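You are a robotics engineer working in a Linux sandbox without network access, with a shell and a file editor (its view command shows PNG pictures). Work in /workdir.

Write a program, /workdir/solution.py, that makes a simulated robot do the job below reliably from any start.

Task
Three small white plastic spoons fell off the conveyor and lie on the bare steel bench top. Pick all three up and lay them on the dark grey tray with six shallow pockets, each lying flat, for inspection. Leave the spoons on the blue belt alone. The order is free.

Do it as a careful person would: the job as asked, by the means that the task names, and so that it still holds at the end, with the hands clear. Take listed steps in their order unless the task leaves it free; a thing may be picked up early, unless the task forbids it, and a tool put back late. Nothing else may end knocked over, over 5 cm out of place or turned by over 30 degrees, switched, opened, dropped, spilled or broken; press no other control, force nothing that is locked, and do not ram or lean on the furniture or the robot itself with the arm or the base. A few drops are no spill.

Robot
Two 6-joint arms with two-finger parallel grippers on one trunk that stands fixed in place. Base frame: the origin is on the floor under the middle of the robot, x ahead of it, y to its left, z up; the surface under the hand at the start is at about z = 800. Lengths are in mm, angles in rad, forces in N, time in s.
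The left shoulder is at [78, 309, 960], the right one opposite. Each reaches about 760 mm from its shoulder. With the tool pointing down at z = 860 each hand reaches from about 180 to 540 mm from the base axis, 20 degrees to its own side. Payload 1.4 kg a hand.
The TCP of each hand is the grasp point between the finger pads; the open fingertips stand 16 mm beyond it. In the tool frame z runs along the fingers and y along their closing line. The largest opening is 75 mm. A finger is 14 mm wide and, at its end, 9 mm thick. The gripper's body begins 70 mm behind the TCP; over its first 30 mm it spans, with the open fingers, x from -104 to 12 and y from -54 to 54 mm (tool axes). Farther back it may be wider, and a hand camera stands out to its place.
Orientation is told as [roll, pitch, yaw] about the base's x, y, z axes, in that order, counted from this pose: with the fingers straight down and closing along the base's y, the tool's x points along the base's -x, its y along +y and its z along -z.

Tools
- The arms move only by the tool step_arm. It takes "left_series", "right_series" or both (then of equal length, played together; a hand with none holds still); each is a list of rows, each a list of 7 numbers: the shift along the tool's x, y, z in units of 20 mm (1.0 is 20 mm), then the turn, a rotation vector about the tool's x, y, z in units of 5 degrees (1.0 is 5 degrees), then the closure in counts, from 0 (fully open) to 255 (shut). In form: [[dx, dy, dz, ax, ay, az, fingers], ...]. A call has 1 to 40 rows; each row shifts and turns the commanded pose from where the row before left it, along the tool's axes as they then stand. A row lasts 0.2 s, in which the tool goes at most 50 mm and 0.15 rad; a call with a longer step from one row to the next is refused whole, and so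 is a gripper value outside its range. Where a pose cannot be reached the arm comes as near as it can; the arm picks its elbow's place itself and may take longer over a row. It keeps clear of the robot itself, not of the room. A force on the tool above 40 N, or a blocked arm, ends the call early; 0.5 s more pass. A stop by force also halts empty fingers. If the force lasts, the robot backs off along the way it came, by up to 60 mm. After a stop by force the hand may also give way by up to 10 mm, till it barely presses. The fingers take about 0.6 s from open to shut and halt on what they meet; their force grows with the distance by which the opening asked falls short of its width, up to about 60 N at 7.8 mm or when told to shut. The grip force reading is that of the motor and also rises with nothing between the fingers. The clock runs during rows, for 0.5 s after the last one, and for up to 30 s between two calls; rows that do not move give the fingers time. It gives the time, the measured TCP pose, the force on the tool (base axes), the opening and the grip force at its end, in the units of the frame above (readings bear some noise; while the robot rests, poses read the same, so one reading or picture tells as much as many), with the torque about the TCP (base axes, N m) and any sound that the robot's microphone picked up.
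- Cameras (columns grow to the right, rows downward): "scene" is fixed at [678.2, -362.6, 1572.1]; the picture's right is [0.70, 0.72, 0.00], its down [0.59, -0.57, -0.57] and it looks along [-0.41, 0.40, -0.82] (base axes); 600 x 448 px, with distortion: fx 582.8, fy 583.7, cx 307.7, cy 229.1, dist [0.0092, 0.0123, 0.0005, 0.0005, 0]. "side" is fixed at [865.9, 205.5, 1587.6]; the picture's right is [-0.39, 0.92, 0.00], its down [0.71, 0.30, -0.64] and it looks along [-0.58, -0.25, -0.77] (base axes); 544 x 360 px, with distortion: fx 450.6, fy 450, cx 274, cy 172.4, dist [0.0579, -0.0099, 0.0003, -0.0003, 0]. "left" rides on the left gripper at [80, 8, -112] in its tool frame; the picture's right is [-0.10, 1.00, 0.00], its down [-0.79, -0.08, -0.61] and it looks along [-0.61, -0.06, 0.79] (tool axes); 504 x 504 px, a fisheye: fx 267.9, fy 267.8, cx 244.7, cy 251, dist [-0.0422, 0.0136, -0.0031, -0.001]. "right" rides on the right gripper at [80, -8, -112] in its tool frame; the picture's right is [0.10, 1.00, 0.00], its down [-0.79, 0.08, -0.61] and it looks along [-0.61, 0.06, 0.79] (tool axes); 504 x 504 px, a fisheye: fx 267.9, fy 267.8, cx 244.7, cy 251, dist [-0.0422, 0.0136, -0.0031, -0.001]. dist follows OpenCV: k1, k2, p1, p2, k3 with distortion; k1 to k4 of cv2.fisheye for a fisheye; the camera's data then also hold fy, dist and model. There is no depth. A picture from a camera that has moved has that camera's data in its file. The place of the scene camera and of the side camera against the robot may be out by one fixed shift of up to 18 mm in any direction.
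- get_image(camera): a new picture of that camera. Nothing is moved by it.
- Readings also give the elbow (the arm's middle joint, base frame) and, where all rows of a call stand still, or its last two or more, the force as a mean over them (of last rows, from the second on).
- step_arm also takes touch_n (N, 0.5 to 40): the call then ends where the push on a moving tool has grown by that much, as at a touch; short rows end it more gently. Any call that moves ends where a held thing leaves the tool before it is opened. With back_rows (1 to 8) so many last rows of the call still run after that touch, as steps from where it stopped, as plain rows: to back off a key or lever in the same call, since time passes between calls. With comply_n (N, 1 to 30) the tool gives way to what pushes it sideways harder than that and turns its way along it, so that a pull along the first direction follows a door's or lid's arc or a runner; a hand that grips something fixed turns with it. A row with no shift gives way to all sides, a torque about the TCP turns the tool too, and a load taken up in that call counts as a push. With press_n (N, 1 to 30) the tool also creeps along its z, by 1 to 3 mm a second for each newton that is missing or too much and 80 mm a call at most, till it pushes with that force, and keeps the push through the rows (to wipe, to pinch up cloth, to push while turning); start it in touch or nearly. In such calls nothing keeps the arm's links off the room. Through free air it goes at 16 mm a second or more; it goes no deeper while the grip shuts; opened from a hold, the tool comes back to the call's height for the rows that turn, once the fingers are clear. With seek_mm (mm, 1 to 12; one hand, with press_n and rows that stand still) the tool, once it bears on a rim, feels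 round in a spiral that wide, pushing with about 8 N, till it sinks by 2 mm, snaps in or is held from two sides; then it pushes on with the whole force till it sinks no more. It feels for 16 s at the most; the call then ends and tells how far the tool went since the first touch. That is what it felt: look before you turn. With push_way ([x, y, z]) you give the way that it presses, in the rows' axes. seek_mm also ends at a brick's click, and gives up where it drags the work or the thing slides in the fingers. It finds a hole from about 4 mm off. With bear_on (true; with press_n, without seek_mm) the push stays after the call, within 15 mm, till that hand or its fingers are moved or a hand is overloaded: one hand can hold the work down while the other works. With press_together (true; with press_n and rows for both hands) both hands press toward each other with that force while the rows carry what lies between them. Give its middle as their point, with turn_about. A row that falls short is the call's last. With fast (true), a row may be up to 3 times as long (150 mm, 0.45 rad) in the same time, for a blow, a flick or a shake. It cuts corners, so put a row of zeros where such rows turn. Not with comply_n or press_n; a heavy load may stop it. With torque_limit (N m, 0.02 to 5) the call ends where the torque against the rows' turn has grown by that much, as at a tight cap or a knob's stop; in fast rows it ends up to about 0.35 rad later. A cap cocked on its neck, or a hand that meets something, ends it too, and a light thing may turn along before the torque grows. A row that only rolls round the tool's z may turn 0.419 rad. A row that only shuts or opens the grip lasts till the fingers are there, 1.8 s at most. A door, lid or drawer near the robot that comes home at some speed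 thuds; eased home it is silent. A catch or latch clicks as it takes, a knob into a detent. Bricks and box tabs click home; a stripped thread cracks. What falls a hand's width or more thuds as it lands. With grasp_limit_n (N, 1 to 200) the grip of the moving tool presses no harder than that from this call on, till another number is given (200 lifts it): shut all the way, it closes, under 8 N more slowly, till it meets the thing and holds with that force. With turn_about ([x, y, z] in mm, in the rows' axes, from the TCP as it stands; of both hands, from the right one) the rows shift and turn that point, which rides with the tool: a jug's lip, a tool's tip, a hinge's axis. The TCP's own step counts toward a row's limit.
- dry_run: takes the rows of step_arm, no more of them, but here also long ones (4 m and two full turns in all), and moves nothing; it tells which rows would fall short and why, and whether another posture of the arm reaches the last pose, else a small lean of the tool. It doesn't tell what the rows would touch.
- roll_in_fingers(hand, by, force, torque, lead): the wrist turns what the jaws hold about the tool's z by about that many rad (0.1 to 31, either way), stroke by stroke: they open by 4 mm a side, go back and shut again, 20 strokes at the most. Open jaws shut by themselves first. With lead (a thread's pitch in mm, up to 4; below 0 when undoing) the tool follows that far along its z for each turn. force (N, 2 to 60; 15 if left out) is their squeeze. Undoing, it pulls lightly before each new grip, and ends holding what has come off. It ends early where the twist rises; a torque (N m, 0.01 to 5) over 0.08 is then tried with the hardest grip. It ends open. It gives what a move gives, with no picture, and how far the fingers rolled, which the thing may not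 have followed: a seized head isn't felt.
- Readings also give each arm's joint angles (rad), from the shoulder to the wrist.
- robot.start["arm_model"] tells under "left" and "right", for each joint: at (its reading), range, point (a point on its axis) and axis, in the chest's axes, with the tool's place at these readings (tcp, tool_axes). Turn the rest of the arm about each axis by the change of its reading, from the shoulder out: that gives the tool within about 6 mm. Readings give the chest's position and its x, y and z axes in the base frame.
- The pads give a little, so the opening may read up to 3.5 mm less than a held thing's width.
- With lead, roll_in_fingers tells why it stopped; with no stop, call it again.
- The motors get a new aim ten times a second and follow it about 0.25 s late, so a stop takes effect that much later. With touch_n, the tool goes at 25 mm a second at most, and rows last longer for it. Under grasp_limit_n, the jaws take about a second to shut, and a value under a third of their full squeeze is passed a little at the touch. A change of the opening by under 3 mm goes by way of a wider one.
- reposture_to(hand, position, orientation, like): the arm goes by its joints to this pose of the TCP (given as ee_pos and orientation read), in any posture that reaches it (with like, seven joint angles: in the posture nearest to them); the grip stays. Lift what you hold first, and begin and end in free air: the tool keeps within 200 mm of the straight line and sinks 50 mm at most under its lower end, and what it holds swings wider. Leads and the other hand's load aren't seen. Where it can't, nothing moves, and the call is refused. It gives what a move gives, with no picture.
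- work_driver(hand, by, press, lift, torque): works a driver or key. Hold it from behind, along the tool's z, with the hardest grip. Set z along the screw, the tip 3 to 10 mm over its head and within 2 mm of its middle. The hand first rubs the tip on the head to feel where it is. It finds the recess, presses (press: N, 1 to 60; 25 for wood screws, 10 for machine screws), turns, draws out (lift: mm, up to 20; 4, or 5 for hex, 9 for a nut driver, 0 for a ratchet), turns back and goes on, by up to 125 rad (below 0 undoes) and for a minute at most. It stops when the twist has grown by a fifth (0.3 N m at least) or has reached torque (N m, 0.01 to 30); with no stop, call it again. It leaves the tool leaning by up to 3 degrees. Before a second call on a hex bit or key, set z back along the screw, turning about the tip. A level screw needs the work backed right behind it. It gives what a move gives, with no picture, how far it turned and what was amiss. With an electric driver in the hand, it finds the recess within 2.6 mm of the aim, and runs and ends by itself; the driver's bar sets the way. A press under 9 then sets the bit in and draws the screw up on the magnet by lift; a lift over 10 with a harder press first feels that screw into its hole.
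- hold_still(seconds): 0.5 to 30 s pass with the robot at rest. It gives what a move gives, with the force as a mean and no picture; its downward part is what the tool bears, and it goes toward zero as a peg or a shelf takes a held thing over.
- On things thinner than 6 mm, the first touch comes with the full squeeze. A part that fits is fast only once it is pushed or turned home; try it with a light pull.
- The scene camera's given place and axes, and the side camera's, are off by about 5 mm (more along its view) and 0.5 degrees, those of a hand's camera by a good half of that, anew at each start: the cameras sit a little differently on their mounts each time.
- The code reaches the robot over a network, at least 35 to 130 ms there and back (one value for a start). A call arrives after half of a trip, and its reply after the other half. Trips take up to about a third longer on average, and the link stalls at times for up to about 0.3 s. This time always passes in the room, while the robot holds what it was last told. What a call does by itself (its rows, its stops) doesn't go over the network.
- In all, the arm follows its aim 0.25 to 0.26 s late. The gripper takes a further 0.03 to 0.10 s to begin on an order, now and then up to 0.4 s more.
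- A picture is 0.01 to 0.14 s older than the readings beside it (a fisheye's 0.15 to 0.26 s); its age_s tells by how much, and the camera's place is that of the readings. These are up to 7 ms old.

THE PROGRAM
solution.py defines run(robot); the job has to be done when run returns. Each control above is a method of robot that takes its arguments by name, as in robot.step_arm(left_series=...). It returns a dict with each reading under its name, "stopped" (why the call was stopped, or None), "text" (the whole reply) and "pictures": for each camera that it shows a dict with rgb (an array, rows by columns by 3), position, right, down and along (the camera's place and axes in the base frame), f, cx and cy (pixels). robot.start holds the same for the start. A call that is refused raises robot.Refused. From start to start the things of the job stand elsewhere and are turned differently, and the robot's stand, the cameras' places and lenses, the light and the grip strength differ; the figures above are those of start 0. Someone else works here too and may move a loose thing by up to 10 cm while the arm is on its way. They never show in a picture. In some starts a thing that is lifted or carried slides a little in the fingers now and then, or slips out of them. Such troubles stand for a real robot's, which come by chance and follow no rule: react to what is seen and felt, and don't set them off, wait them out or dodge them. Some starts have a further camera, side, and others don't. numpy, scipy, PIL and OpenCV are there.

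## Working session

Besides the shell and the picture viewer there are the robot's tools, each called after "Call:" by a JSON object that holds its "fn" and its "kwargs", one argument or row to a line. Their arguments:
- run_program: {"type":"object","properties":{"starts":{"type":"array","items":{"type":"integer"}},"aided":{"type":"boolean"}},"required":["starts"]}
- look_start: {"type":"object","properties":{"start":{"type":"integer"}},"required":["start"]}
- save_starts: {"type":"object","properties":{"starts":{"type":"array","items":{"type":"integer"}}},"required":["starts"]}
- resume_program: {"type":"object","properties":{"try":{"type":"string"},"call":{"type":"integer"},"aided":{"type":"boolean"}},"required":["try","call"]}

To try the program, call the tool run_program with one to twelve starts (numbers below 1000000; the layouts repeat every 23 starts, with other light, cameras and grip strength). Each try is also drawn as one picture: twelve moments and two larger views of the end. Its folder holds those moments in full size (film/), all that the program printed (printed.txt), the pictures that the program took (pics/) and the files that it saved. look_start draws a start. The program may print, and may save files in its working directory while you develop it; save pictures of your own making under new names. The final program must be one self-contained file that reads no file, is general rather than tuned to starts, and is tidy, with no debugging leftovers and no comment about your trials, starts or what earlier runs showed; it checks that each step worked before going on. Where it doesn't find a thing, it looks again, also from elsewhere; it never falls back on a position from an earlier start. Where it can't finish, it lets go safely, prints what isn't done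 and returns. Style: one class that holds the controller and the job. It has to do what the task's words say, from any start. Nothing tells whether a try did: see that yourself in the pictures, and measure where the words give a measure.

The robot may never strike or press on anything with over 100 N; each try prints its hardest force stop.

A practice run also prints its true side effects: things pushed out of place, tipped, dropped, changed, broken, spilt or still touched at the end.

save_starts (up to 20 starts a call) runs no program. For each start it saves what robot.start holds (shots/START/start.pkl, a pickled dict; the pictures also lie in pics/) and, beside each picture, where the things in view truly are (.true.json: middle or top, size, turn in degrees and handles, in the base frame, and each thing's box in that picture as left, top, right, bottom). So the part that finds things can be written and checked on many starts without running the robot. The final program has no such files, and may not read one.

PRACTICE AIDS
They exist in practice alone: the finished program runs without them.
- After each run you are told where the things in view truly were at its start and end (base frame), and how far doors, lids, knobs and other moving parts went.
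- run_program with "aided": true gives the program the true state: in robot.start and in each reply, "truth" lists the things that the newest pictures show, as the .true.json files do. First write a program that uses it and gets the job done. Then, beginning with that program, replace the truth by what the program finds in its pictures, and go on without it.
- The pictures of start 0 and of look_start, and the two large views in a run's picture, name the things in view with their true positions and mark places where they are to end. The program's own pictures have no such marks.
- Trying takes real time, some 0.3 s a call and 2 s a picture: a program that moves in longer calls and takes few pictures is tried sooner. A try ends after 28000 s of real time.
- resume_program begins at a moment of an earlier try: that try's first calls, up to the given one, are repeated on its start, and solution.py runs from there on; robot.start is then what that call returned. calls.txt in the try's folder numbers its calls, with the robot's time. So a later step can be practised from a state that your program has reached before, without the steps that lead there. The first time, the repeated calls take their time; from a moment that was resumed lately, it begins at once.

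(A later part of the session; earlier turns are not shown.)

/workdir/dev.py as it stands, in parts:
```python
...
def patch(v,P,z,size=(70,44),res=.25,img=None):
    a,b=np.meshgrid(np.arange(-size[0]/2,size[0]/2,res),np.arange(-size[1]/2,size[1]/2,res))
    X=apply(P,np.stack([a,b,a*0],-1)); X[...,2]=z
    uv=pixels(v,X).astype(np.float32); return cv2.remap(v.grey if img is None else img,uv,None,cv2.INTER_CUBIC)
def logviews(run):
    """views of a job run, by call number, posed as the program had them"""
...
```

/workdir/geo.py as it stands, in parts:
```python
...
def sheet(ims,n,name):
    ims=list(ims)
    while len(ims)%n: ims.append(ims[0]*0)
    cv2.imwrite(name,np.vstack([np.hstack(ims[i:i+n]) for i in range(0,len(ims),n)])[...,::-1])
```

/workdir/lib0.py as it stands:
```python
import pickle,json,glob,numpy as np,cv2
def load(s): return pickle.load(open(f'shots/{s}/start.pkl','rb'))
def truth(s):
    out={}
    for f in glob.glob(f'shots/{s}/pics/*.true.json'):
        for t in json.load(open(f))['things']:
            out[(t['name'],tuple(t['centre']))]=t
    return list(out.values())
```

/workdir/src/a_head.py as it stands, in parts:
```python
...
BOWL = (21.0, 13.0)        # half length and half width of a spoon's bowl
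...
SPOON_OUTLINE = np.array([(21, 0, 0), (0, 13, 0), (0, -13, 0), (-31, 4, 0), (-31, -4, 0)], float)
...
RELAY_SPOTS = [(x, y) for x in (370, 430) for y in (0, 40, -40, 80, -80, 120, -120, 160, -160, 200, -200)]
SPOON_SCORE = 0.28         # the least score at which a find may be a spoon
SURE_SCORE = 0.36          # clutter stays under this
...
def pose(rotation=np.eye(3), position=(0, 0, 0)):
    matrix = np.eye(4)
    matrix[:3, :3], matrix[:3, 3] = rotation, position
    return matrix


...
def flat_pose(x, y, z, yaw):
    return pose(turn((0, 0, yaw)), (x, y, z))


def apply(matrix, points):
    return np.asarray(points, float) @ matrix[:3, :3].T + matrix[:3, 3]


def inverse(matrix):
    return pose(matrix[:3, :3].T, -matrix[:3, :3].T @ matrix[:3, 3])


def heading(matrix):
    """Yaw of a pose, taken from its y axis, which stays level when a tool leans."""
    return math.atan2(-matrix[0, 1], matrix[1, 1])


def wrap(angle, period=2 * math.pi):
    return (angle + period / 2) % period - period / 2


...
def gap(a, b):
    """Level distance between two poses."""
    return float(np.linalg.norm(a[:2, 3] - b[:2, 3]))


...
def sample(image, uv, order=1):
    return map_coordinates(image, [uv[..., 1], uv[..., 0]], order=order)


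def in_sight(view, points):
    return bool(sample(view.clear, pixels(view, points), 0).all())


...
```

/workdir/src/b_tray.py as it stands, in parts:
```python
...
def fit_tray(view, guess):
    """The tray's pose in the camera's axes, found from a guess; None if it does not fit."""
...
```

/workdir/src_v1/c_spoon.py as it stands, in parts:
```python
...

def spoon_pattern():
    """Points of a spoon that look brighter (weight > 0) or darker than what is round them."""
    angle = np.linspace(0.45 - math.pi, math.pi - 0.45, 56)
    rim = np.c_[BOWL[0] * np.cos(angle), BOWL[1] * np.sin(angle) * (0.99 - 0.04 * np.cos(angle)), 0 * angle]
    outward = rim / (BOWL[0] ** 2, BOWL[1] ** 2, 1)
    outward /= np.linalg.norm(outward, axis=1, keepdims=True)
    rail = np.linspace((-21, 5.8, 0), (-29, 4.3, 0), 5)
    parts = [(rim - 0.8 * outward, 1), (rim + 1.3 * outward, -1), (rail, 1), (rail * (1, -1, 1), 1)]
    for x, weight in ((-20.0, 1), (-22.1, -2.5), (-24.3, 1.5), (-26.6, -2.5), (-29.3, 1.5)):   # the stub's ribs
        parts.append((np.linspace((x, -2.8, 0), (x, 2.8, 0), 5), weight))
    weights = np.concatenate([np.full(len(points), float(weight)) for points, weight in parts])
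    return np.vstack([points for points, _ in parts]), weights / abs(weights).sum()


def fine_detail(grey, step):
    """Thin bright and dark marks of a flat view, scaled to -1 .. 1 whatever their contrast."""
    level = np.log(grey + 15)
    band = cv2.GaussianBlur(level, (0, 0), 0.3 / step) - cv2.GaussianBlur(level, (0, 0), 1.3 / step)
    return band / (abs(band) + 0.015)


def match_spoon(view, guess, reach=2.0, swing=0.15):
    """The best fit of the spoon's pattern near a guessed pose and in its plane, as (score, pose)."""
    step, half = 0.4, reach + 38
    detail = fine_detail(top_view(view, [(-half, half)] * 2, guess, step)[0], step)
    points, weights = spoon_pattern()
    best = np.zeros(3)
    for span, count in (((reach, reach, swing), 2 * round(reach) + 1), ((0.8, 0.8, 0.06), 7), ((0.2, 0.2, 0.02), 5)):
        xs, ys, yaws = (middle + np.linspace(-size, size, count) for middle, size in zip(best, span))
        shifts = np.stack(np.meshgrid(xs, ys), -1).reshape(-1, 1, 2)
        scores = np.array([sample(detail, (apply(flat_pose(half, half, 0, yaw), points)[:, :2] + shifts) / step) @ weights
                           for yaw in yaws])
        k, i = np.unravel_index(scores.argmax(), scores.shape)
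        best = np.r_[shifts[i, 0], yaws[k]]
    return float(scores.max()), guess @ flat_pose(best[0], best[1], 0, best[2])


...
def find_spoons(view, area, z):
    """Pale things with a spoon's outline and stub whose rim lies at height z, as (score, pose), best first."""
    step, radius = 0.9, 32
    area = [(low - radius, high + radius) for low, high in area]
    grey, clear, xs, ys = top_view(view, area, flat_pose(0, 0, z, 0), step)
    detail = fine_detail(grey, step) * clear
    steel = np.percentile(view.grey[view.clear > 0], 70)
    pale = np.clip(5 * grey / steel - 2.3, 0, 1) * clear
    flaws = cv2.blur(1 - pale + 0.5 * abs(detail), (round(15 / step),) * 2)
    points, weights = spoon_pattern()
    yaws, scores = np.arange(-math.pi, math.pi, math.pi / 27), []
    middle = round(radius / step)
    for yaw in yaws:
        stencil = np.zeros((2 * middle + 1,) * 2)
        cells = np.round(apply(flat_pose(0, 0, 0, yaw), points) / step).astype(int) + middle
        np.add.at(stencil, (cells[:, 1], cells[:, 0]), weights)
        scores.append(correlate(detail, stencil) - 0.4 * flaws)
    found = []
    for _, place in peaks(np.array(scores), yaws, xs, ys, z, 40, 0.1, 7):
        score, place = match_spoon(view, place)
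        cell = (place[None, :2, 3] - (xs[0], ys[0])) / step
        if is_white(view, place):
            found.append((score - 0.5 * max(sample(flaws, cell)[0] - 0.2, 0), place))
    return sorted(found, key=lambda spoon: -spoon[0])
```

```bash
cd /workdir && python - <<'EOF'
exec(open('dev.py').read())
V=logviews('runs/008_start5'); v=V[120]; print(v.truth)
EOF
ls runs; cat t14.py
```

```text
[{'name': 'plastic spoon', 'centre': [399.0, 85.0, 808.0], 'size': [52.0, 26.0, 6.0], 'yaw': 176.0, 'tilt': 0, 'foot_top_z': [805.0, 811.0]}, {'name': 'sample tray', 'centre': [431.0, 44.0, 805.0], 'size': [152.0, 124.0, 11.0], 'yaw': 177.0, 'tilt': 0, 'foot_top_z': [800.0, 811.0]}, {'name': 'plastic spoon', 'centre': [301.0, 5.0, 803.0], 'size': [52.0, 26.0, 6.0], 'yaw': 135.0, 'tilt': 0, 'foot_top_z': [800.0, 806.0]}, {'name': 'plastic spoon', 'centre': [392.0, 8.0, 808.0], 'size': [52.0, 26.0, 6.0], 'yaw': -3.0, 'tilt': 0, 'foot_top_z': [805.0, 811.0]}, {'name': 'catch tray', 'centre': [654.0, -71.0, 825.0], 'size': [370.0, 201.0, 50.0], 'yaw': -90.0, 'tilt': 0, 'foot_top_z': [800.0, 850.0], 'handles': [[562.0, -71.0, 834.0]]}, {'name': 'stop button', 'centre': [572.0, -575.0, 874.0], 'handles': [[572.0, -575.0, 881.0]], 'moves': 'slides', 'axis': [0.0, 0.0, -1.0], 'now': -0.0, 'shut_open': [0.0, 4.0]}, {'name': 'measuring wheel', 'centre': [715.0, 94.0, 932.0], 'moves': 'turns', 'axis': [0.0, -1.0, 0.0], 'pivot': [715.0, 93.0, 932.0], 'now': -0.0, 'shut_open': [0.0, 360.0]}, {'name': 'sample cup', 'centre': [496.0, 400.0, 828.0], 'size': [84.0, 82.0, 55.0], 'yaw': -90.0, 'tilt': 0, 'foot_top_z': [800.0, 855.0]}]
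003_start0
004_start1
004_start16
004_start2
004_start20
004_start4
004_start5
004_start7
004_start9
005_start2
005_start20
006_start0
006_start20
006_start9
007_start9
008_start0
008_start1
008_start16
008_start2
008_start5
008_start8
exec(open('dev.py').read())
np.set_printoptions(linewidth=200,suppress=True)
from multiprocessing import Pool
cv2.setNumThreads(1)
def one(run):
    rec=[]
    for s in calibrated(run):
        if s['cam'] not in HANDS or s['tag']=='start': continue
        v=s['view']; 
        T=[flat_pose(*t['centre'][:2],805.5,math.radians(t['yaw']))@flat_pose(5,0,0,0) for t in s['truth'] or [] if t['name']=='plastic spoon' and t['centre'][2]<820]
        c=v.pose[:2,3]+(60,0); area=[(max(lo,m-250),min(hi,m+250)) for (lo,hi),m in zip(SEARCH_AREA,c)]
        t=time.time(); F=find_spoons(v,area,805.5); dt=time.time()-t
        for t in T:
            if not any(gap(t,Q)<22 for _,Q in F) and all(lo<m<hi for (lo,hi),m in zip(area,t[:2,3])) and sample(v.clear,pixels(v,apply(t,[(-28,0,0),(20,0,0),(0,12,0),(0,-12,0)])),0).all(): F.append((0,t))
        for m,Q in F:
            tt=[t for t in T if gap(t,Q)<22]
            p=patch(v,Q,805.5,(76,36),.5); p=np.clip((p-np.median(p))*2.5+150,0,255).astype(np.uint8)
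            rec.append(dict(run=run,dt=dt,true=bool(tt),sc=0,m=m,dist=np.linalg.norm(v.pose[:3,3]-Q[:3,3]),dy=math.degrees(wrap(heading(Q)-heading(tt[0]))) if tt else 0,im=cv2.cvtColor(p,cv2.COLOR_GRAY2RGB)))
    return rec
import multiprocessing as mp
rec=sum(mp.get_context('fork').Pool(2).map(one,sorted(glob.glob('runs/004_start*'))),[])
pickle.dump(rec,open('rec.pkl','wb')); print(np.median([r['dt'] for r in rec]))
for lo,hi in((0,190),(190,260),(260,340),(340,500)):
    T=[r for r in rec if r['true'] and lo<=r['dist']<hi];F=[r for r in rec if not r['true'] and lo<=r['dist']<hi]
    print(lo,len(T),'m',np.percentile([r['m'] for r in T],[0,5,10,25,50]).round(2),'flip',sum(abs(r['dy'])>90 for r in T),'dy',np.percentile([abs((r['dy']+90)%180-90) for r in T],[50,90,100]).round(1),'false',np.sort([r['m'] for r in F])[::-1][:8].round(2))
```

```bash
cd /workdir && cat > mkset.py <<'EOF'
# flat patches round true bench spoons from logged views
exec(open('dev.py').read())
S=[]
for run in sorted(glob.glob('runs/'+sys.argv[1])):
    V=logviews(run); G=None; last=[]
    for k,v in V.items():
        tr=[t for t in v.truth or [] if t['name']=='sample tray']
        if tr and v.tray0 is not None and k>40 and np.linalg.norm(v.pose[:3,3]-v.tray0[:3,3])<260:
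            f=fit_tray(v,v.tray0)
            if f:
                P=v.pose@f.frame; y=math.radians(tr[0]['yaw']); G=flat_pose(*P[:2,3],0,y+wrap(heading(P)-y,math.pi))@inverse(flat_pose(*tr[0]['centre'][:2],0,y))
        if G is None or v.read[v.hand+'_grip_width']<30: continue
        for t in v.truth or []:
            if t['name']=='plastic spoon' and t['centre'][2]<805:
                P=G@flat_pose(*t['centre'][:2],805.5,math.radians(t['yaw']))@flat_pose(5,0,0,0)
                d=np.linalg.norm(P[:3,3]-v.pose[:3,3])
                if d<340 and in_sight(v,apply(P,SPOON_OUTLINE*.6)):
                    if any(r==run and np.linalg.norm(c-v.pose[:3,3])<6 and gap(Q,P)<5 for r,c,Q in last): continue
                    last.append((run,v.pose[:3,3],P)); S.append(dict(run=run,k=k,view=v,pose=P,d=d))
print(len(S)); pickle.dump(S,open(sys.argv[2],'wb'))
EOF
python mkset.py '008_*' set8.pkl; cat > t26.py <<'EOF'
exec(open('dev.py').read())
S=pickle.load(open('set8.pkl','rb'))
for s in S: s['sc'],s['Q']=match_spoon(s['view'],s['pose'],9,.15)
for lo,hi in((0,175),(175,230),(230,340)): print(lo,sum(lo<s['d']<hi for s in S),np.percentile([s['sc'] for s in S if lo<s['d']<hi],(0,5,10,25,50,75)).round(2))
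ims=[]
for s in sorted(S,key=lambda s:s['sc'])[:48]:
    p=patch(s['view'],s['Q'],805.5,(72,44),.3); p=np.clip((p-np.median(p))*2.5+150,0,255).astype(np.uint8); p=cv2.cvtColor(p,cv2.COLOR_GRAY2RGB)
    for a in np.arange(0,6.28,.3): cv2.circle(p,(int((36+21*math.cos(a))/.3),int((22+13*math.sin(a))/.3)),1,(255,0,0),-1)
    cv2.putText(p,'%s %d d%.0f %.2f'%(s['run'][14:],s['k'],s['d'],s['sc']),(2,12),0,.45,(0,0,255)); ims.append(p)
sheet(ims,6,'v/a.png')
EOF
python t26.py
```

```text
193
0 56 [0.36 0.43 0.47 0.55 0.63 0.75]
175 58 [0.38 0.42 0.49 0.56 0.67 0.74]
230 79 [0.19 0.3  0.37 0.43 0.52 0.61]
```

View /workdir/v/a.png

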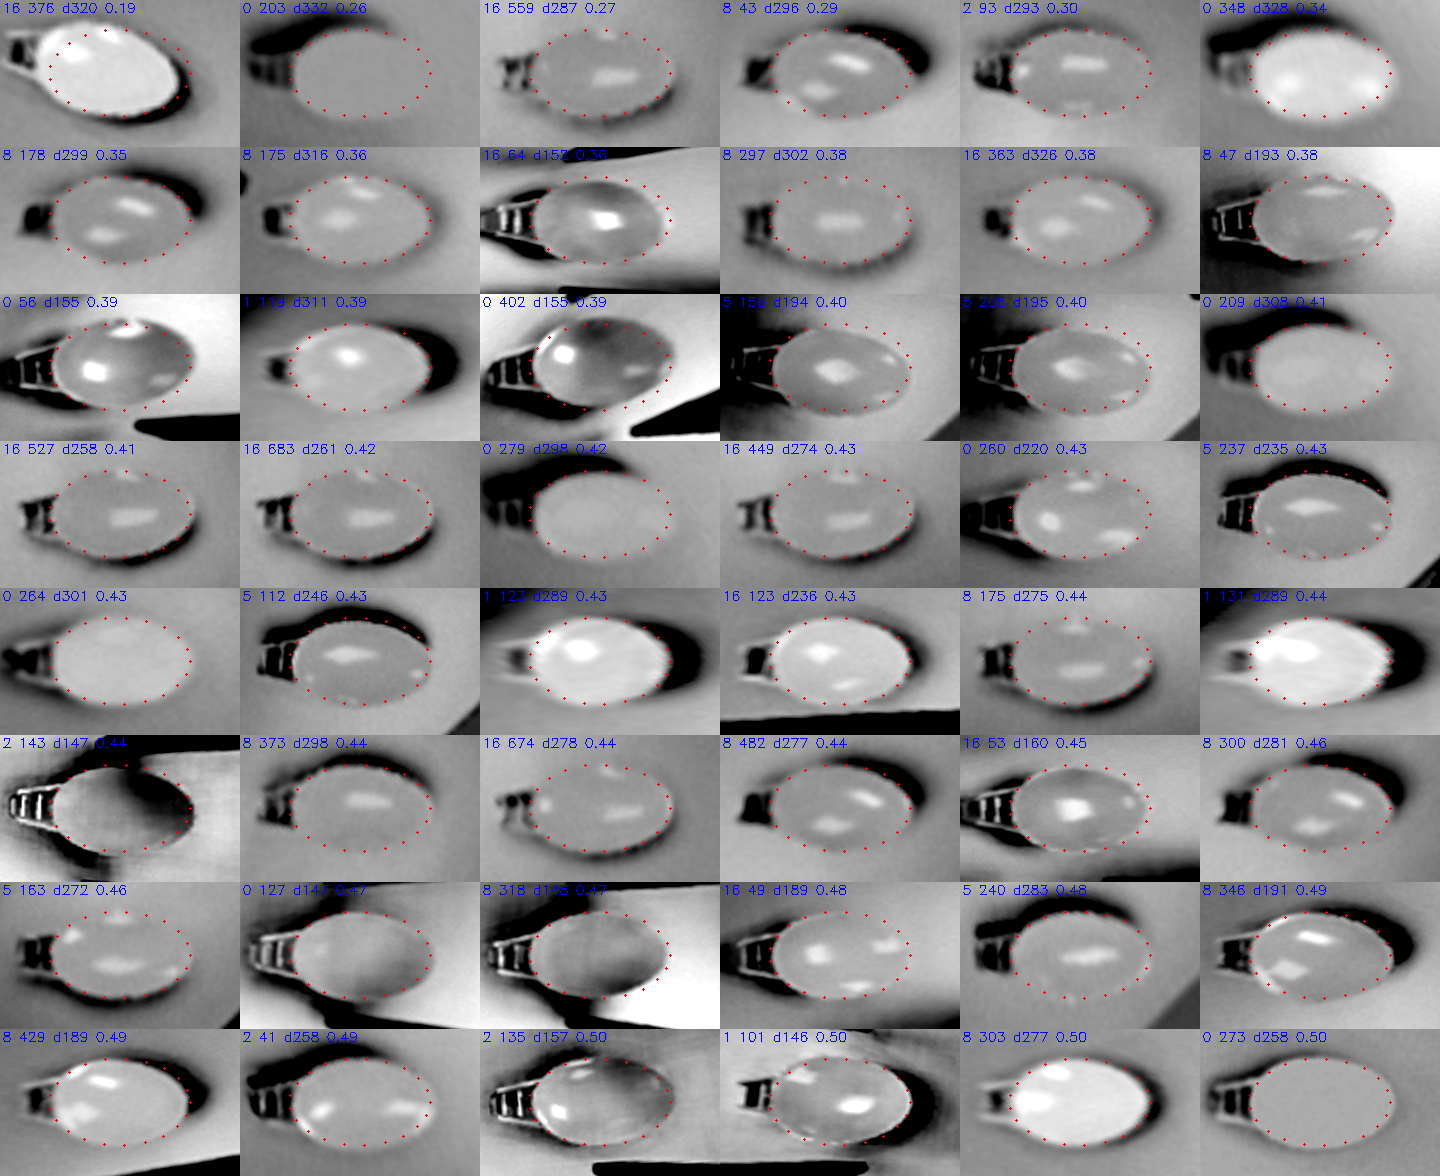

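```bash
cd /workdir && python - <<'EOF'
s=open('src/c_spoon.py').read()
old=s[s.index('def spoon_pattern('):s.index('def fine_detail(')]
s=s.replace(old,'''def spoon_pattern():
    """Points of a spoon that look brighter (weight > 0) or darker than what is round them.

    The weights have a column for each of eight stretches of the rim, and a last one for the stub.
    """
    angle = np.linspace(0.45 - math.pi, math.pi - 0.45, 56)
    rim = np.c_[BOWL[0] * np.cos(angle), BOWL[1] * np.sin(angle) * (0.99 - 0.04 * np.cos(angle)), 0 * angle]
    outward = rim / (BOWL[0] ** 2, BOWL[1] ** 2, 1)
    outward /= np.linalg.norm(outward, axis=1, keepdims=True)
    stretches, stub = np.repeat(np.eye(9)[:8], 7, axis=0), np.tile(np.eye(9)[8], (5, 1))
    rail = np.linspace((-21, 5.8, 0), (-29, 4.3, 0), 5)
    parts = [(rim - 0.8 * outward, stretches), (rim + 1.3 * outward, -stretches), (rail, stub), (rail * (1, -1, 1), stub)]
    for x, weight in ((-20.0, 1), (-22.1, -2.5), (-24.3, 1.5), (-26.6, -2.5), (-29.3, 1.5)):   # the stub's ribs
        parts.append((np.linspace((x, -2.8, 0), (x, 2.8, 0), 5), weight * stub))
    points, weights = (np.vstack(column) for column in zip(*parts))
    return points, weights / abs(weights).sum()


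''')
s=s.replace('''        scores = np.array([sample(detail, (apply(flat_pose(half, half, 0, yaw), points)[:, :2] + shifts) / step) @ weights
                           for yaw in yaws])
''','''        places = np.array([apply(flat_pose(half, half, 0, yaw), points)[:, :2] + shifts for yaw in yaws])
        parts = sample(detail, places / step) @ weights
        rim = parts[..., :-1]      # where the steel glares, it is brighter than the bowl
        scores = np.maximum(rim, -GLARE * rim).sum(-1) + parts[..., -1]
''')
s=s.replace("np.add.at(stencil, (cells[:, 1], cells[:, 0]), weights)","np.add.at(stencil, (cells[:, 1], cells[:, 0]), weights.sum(1))")
open('src/c_spoon.py','w').write(s)
s=open('src/a_head.py').read()
s=s.replace("SPOON_SCORE = 0.28 ","GLARE = 0.7\nSPOON_SCORE = 0.28 ")
open('src/a_head.py','w').write(s)
EOF
cat > t26.py <<'EOF'
exec(open('dev.py').read())
S=pickle.load(open('set8.pkl','rb'))
GLARE=-1
for s in S: s['sc0'],s['Q0']=match_spoon(s['view'],s['pose'],9,.25)
GLARE=0.7
for s in S: s['sc'],s['Q']=match_spoon(s['view'],s['pose'],9,.25)
for lo,hi in((0,175),(175,230),(230,340)):
    T=[s for s in S if lo<s['d']<hi]
    print(lo,len(T),np.percentile([s['sc'] for s in T],(0,5,10,25,50,75)).round(2),'yaw err',[np.degrees(np.percentile([abs(heading(inverse(s['pose'])@s[q])) for s in T],(50,90,100))).round(1) for q in('Q0','Q')])
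ims=[]
for s in sorted(S,key=lambda s:-gap(s['Q'],s['Q0']))[:24]:
    p=patch(s['view'],s['Q'],805.5,(72,44),.3); p=np.clip((p-np.median(p))*2.5+150,0,255).astype(np.uint8); p=cv2.cvtColor(p,cv2.COLOR_GRAY2RGB)
    for a in np.arange(0,6.28,.3):
        cv2.circle(p,(int((36+21*math.cos(a))/.3),int((22+13*math.sin(a))/.3)),1,(255,0,0),-1)
        x,y,_=apply(inverse(s['Q'])@s['Q0'],(21*math.cos(a),13*math.sin(a),0)); cv2.circle(p,(int((36+x)/.3),int((22+y)/.3)),1,(0,255,0),-1)
    cv2.putText(p,'%s %d d%.0f %.2f'%(s['run'][14:],s['k'],s['d'],s['sc']),(2,12),0,.45,(0,0,255)); ims.append(p)
sheet(ims,6,'v/a.png')
EOF
python t26.py; time python t14.py
```

```text
0 56 [0.47 0.54 0.56 0.63 0.66 0.75] yaw err [array([0.6, 2.7, 4.9]), array([0.6, 1.7, 3.2])]
175 58 [0.45 0.51 0.53 0.57 0.67 0.74] yaw err [array([0.6, 1.6, 4.8]), array([0.6, 1.2, 2. ])]
230 79 [0.27 0.36 0.39 0.47 0.53 0.61] yaw err [array([ 0.6,  1.6, 13.9]), array([0.6, 1.6, 3.9])]
1.6564431190490723
0 34 m [0.42 0.43 0.48 0.58 0.69] flip 0 dy [0.7 1.2 2.2] false [0.37 0.36 0.34 0.33 0.33 0.32 0.32 0.31]
190 63 m [0.   0.29 0.42 0.54 0.64] flip 3 dy [ 0.6  1.9 10.7] false [0.64 0.47 0.46 0.41 0.4  0.37 0.35 0.34]
260 44 m [0.   0.29 0.38 0.47 0.56] flip 0 dy [ 0.5  2.2 73. ] false [0.35 0.33 0.32 0.32 0.31 0.3  0.3  0.3 ]
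340 49 m [0.   0.29 0.33 0.36 0.43] flip 1 dy [0.6 1.8 2.7] false [0.34 0.34 0.32 0.32 0.31 0.29 0.29 0.29]
real	2m9.680s
user	3m52.392s
sys	0m13.295s
```

View /workdir/v/a.png

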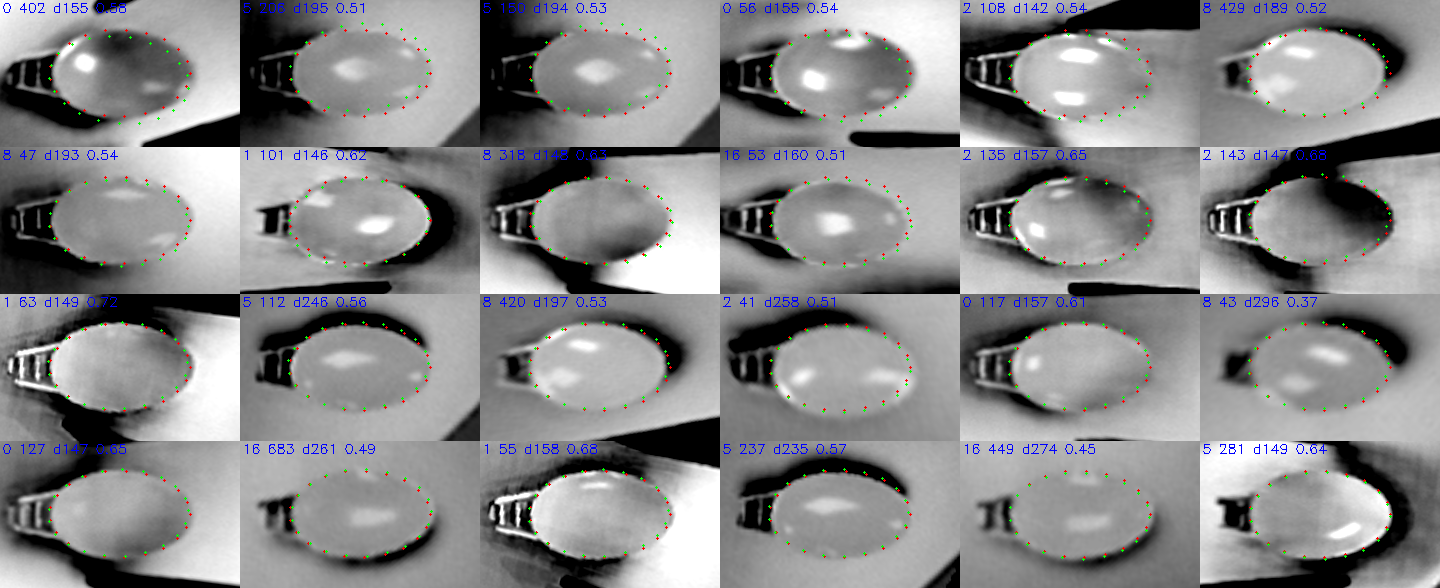

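```bash
cd /workdir && cat > t27.py <<'EOF'
exec(open('dev.py').read())
rec=pickle.load(open('rec.pkl','rb')); ims=[]
F=sorted([r for r in rec if not r['true']],key=lambda r:-r['m'])[:24]; T=sorted([r for r in rec if r['true']],key=lambda r:r['m']-(abs(r['dy'])>20))[:24]
for r in F+T:
    im=cv2.resize(r['im'],None,fx=1.6,fy=1.6); cv2.putText(im,'%s %s d%.0f %.2f %d'%('FT'[r['true']],r['run'][14:],r['dist'],r['m'],r['dy']),(2,12),0,.45,(255,0,0)); ims.append(im)
sheet(ims,6,'v/a.png')
EOF
python t27.py
```

```text
(no output)
```

View /workdir/v/a.png

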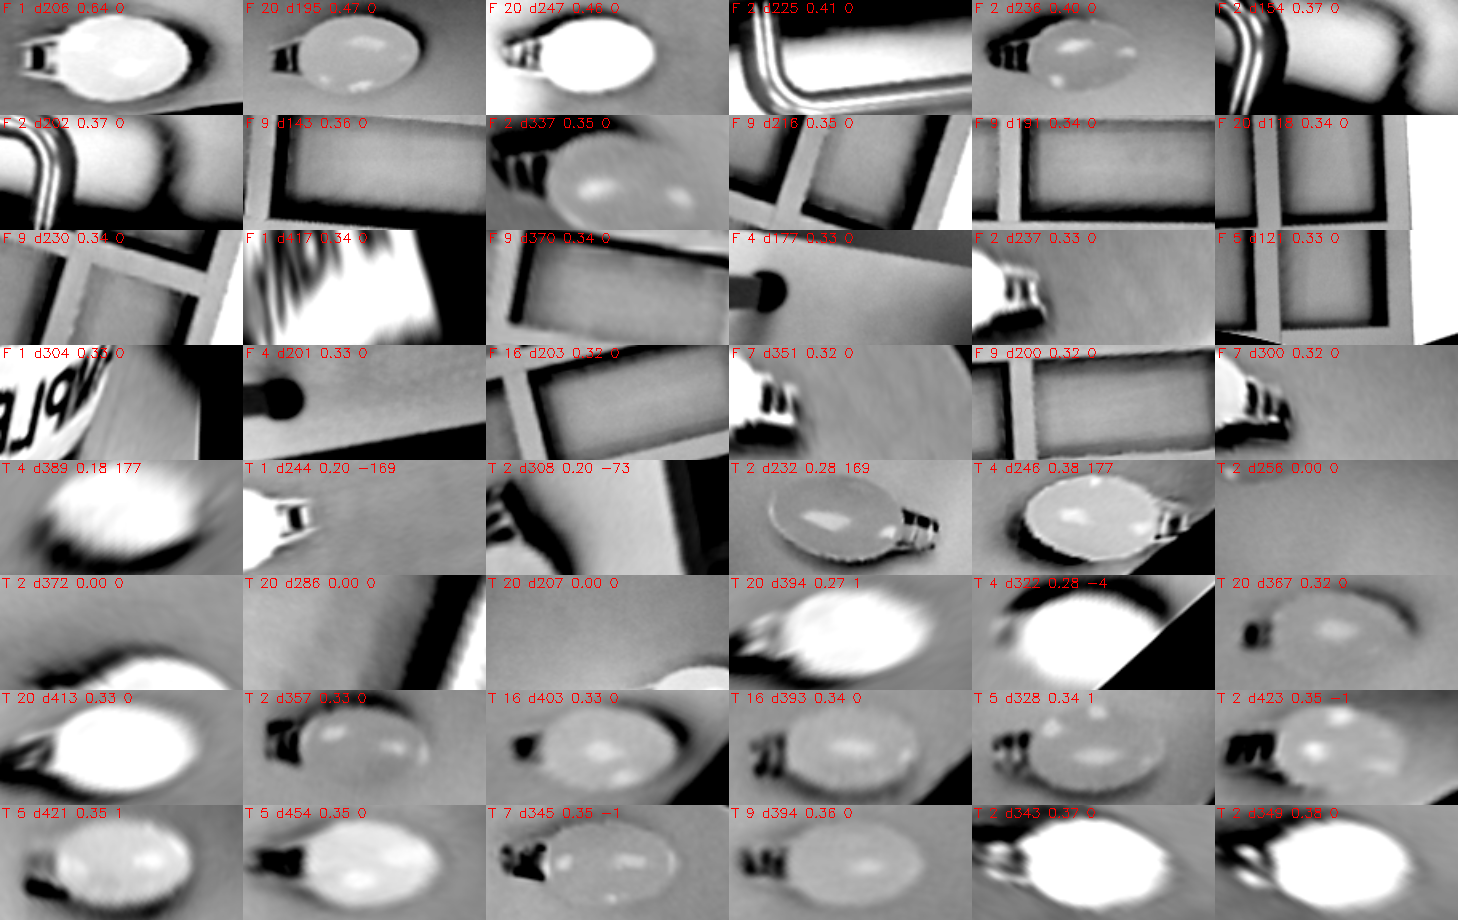

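```bash
cd /workdir && cat > t28.py <<'EOF'
exec(open('dev.py').read())
ims=[]
for n in range(23):
    T=truth(n); im=np.full((250,380,3),255,np.uint8); f=lambda p:(int(190-p[1]*.3),int(280-p[0]*.33))
    g=lambda p:(int(190-p[1]*.3),int(260-p[0]*.3))
    for t in T:
        if 'size' not in t or 'yaw' not in t or t['centre'][2]>900 and t['name']=='plastic spoon': continue
        P=flat_pose(*t['centre'][:2],0,math.radians(t['yaw'])); a,b=t['size'][0]/2,t['size'][1]/2
        c={'plastic spoon':(255,0,0),'sample tray':(0,0,255),'catch tray':(0,150,0)}.get(t['name'],(0,0,0))
        cv2.polylines(im,[np.array([g(p) for p in apply(P,[(a,b,0),(-a,b,0),(-a,-b,0),(a,-b,0)])])],True,c,1)
        if c==(0,0,0): cv2.putText(im,t['name'][:6]+'%d'%(t.get('foot_top_z',[0,0])[1]-800),g(t['centre']),0,.3,c)
        for h in t.get('handles',[]): cv2.circle(im,g(h),2,c,-1)
    for x in (300,500): cv2.line(im,g((x,600)),g((x,-600)),(220,220,220))
    cv2.putText(im,str(n),(4,240),0,.6,(0,0,0)); cv2.rectangle(im,(0,0),(379,249),(128,128,128)); ims.append(im)
sheet(ims,4,'v/a.png')
EOF
python t28.py
```

```text
(no output)
```

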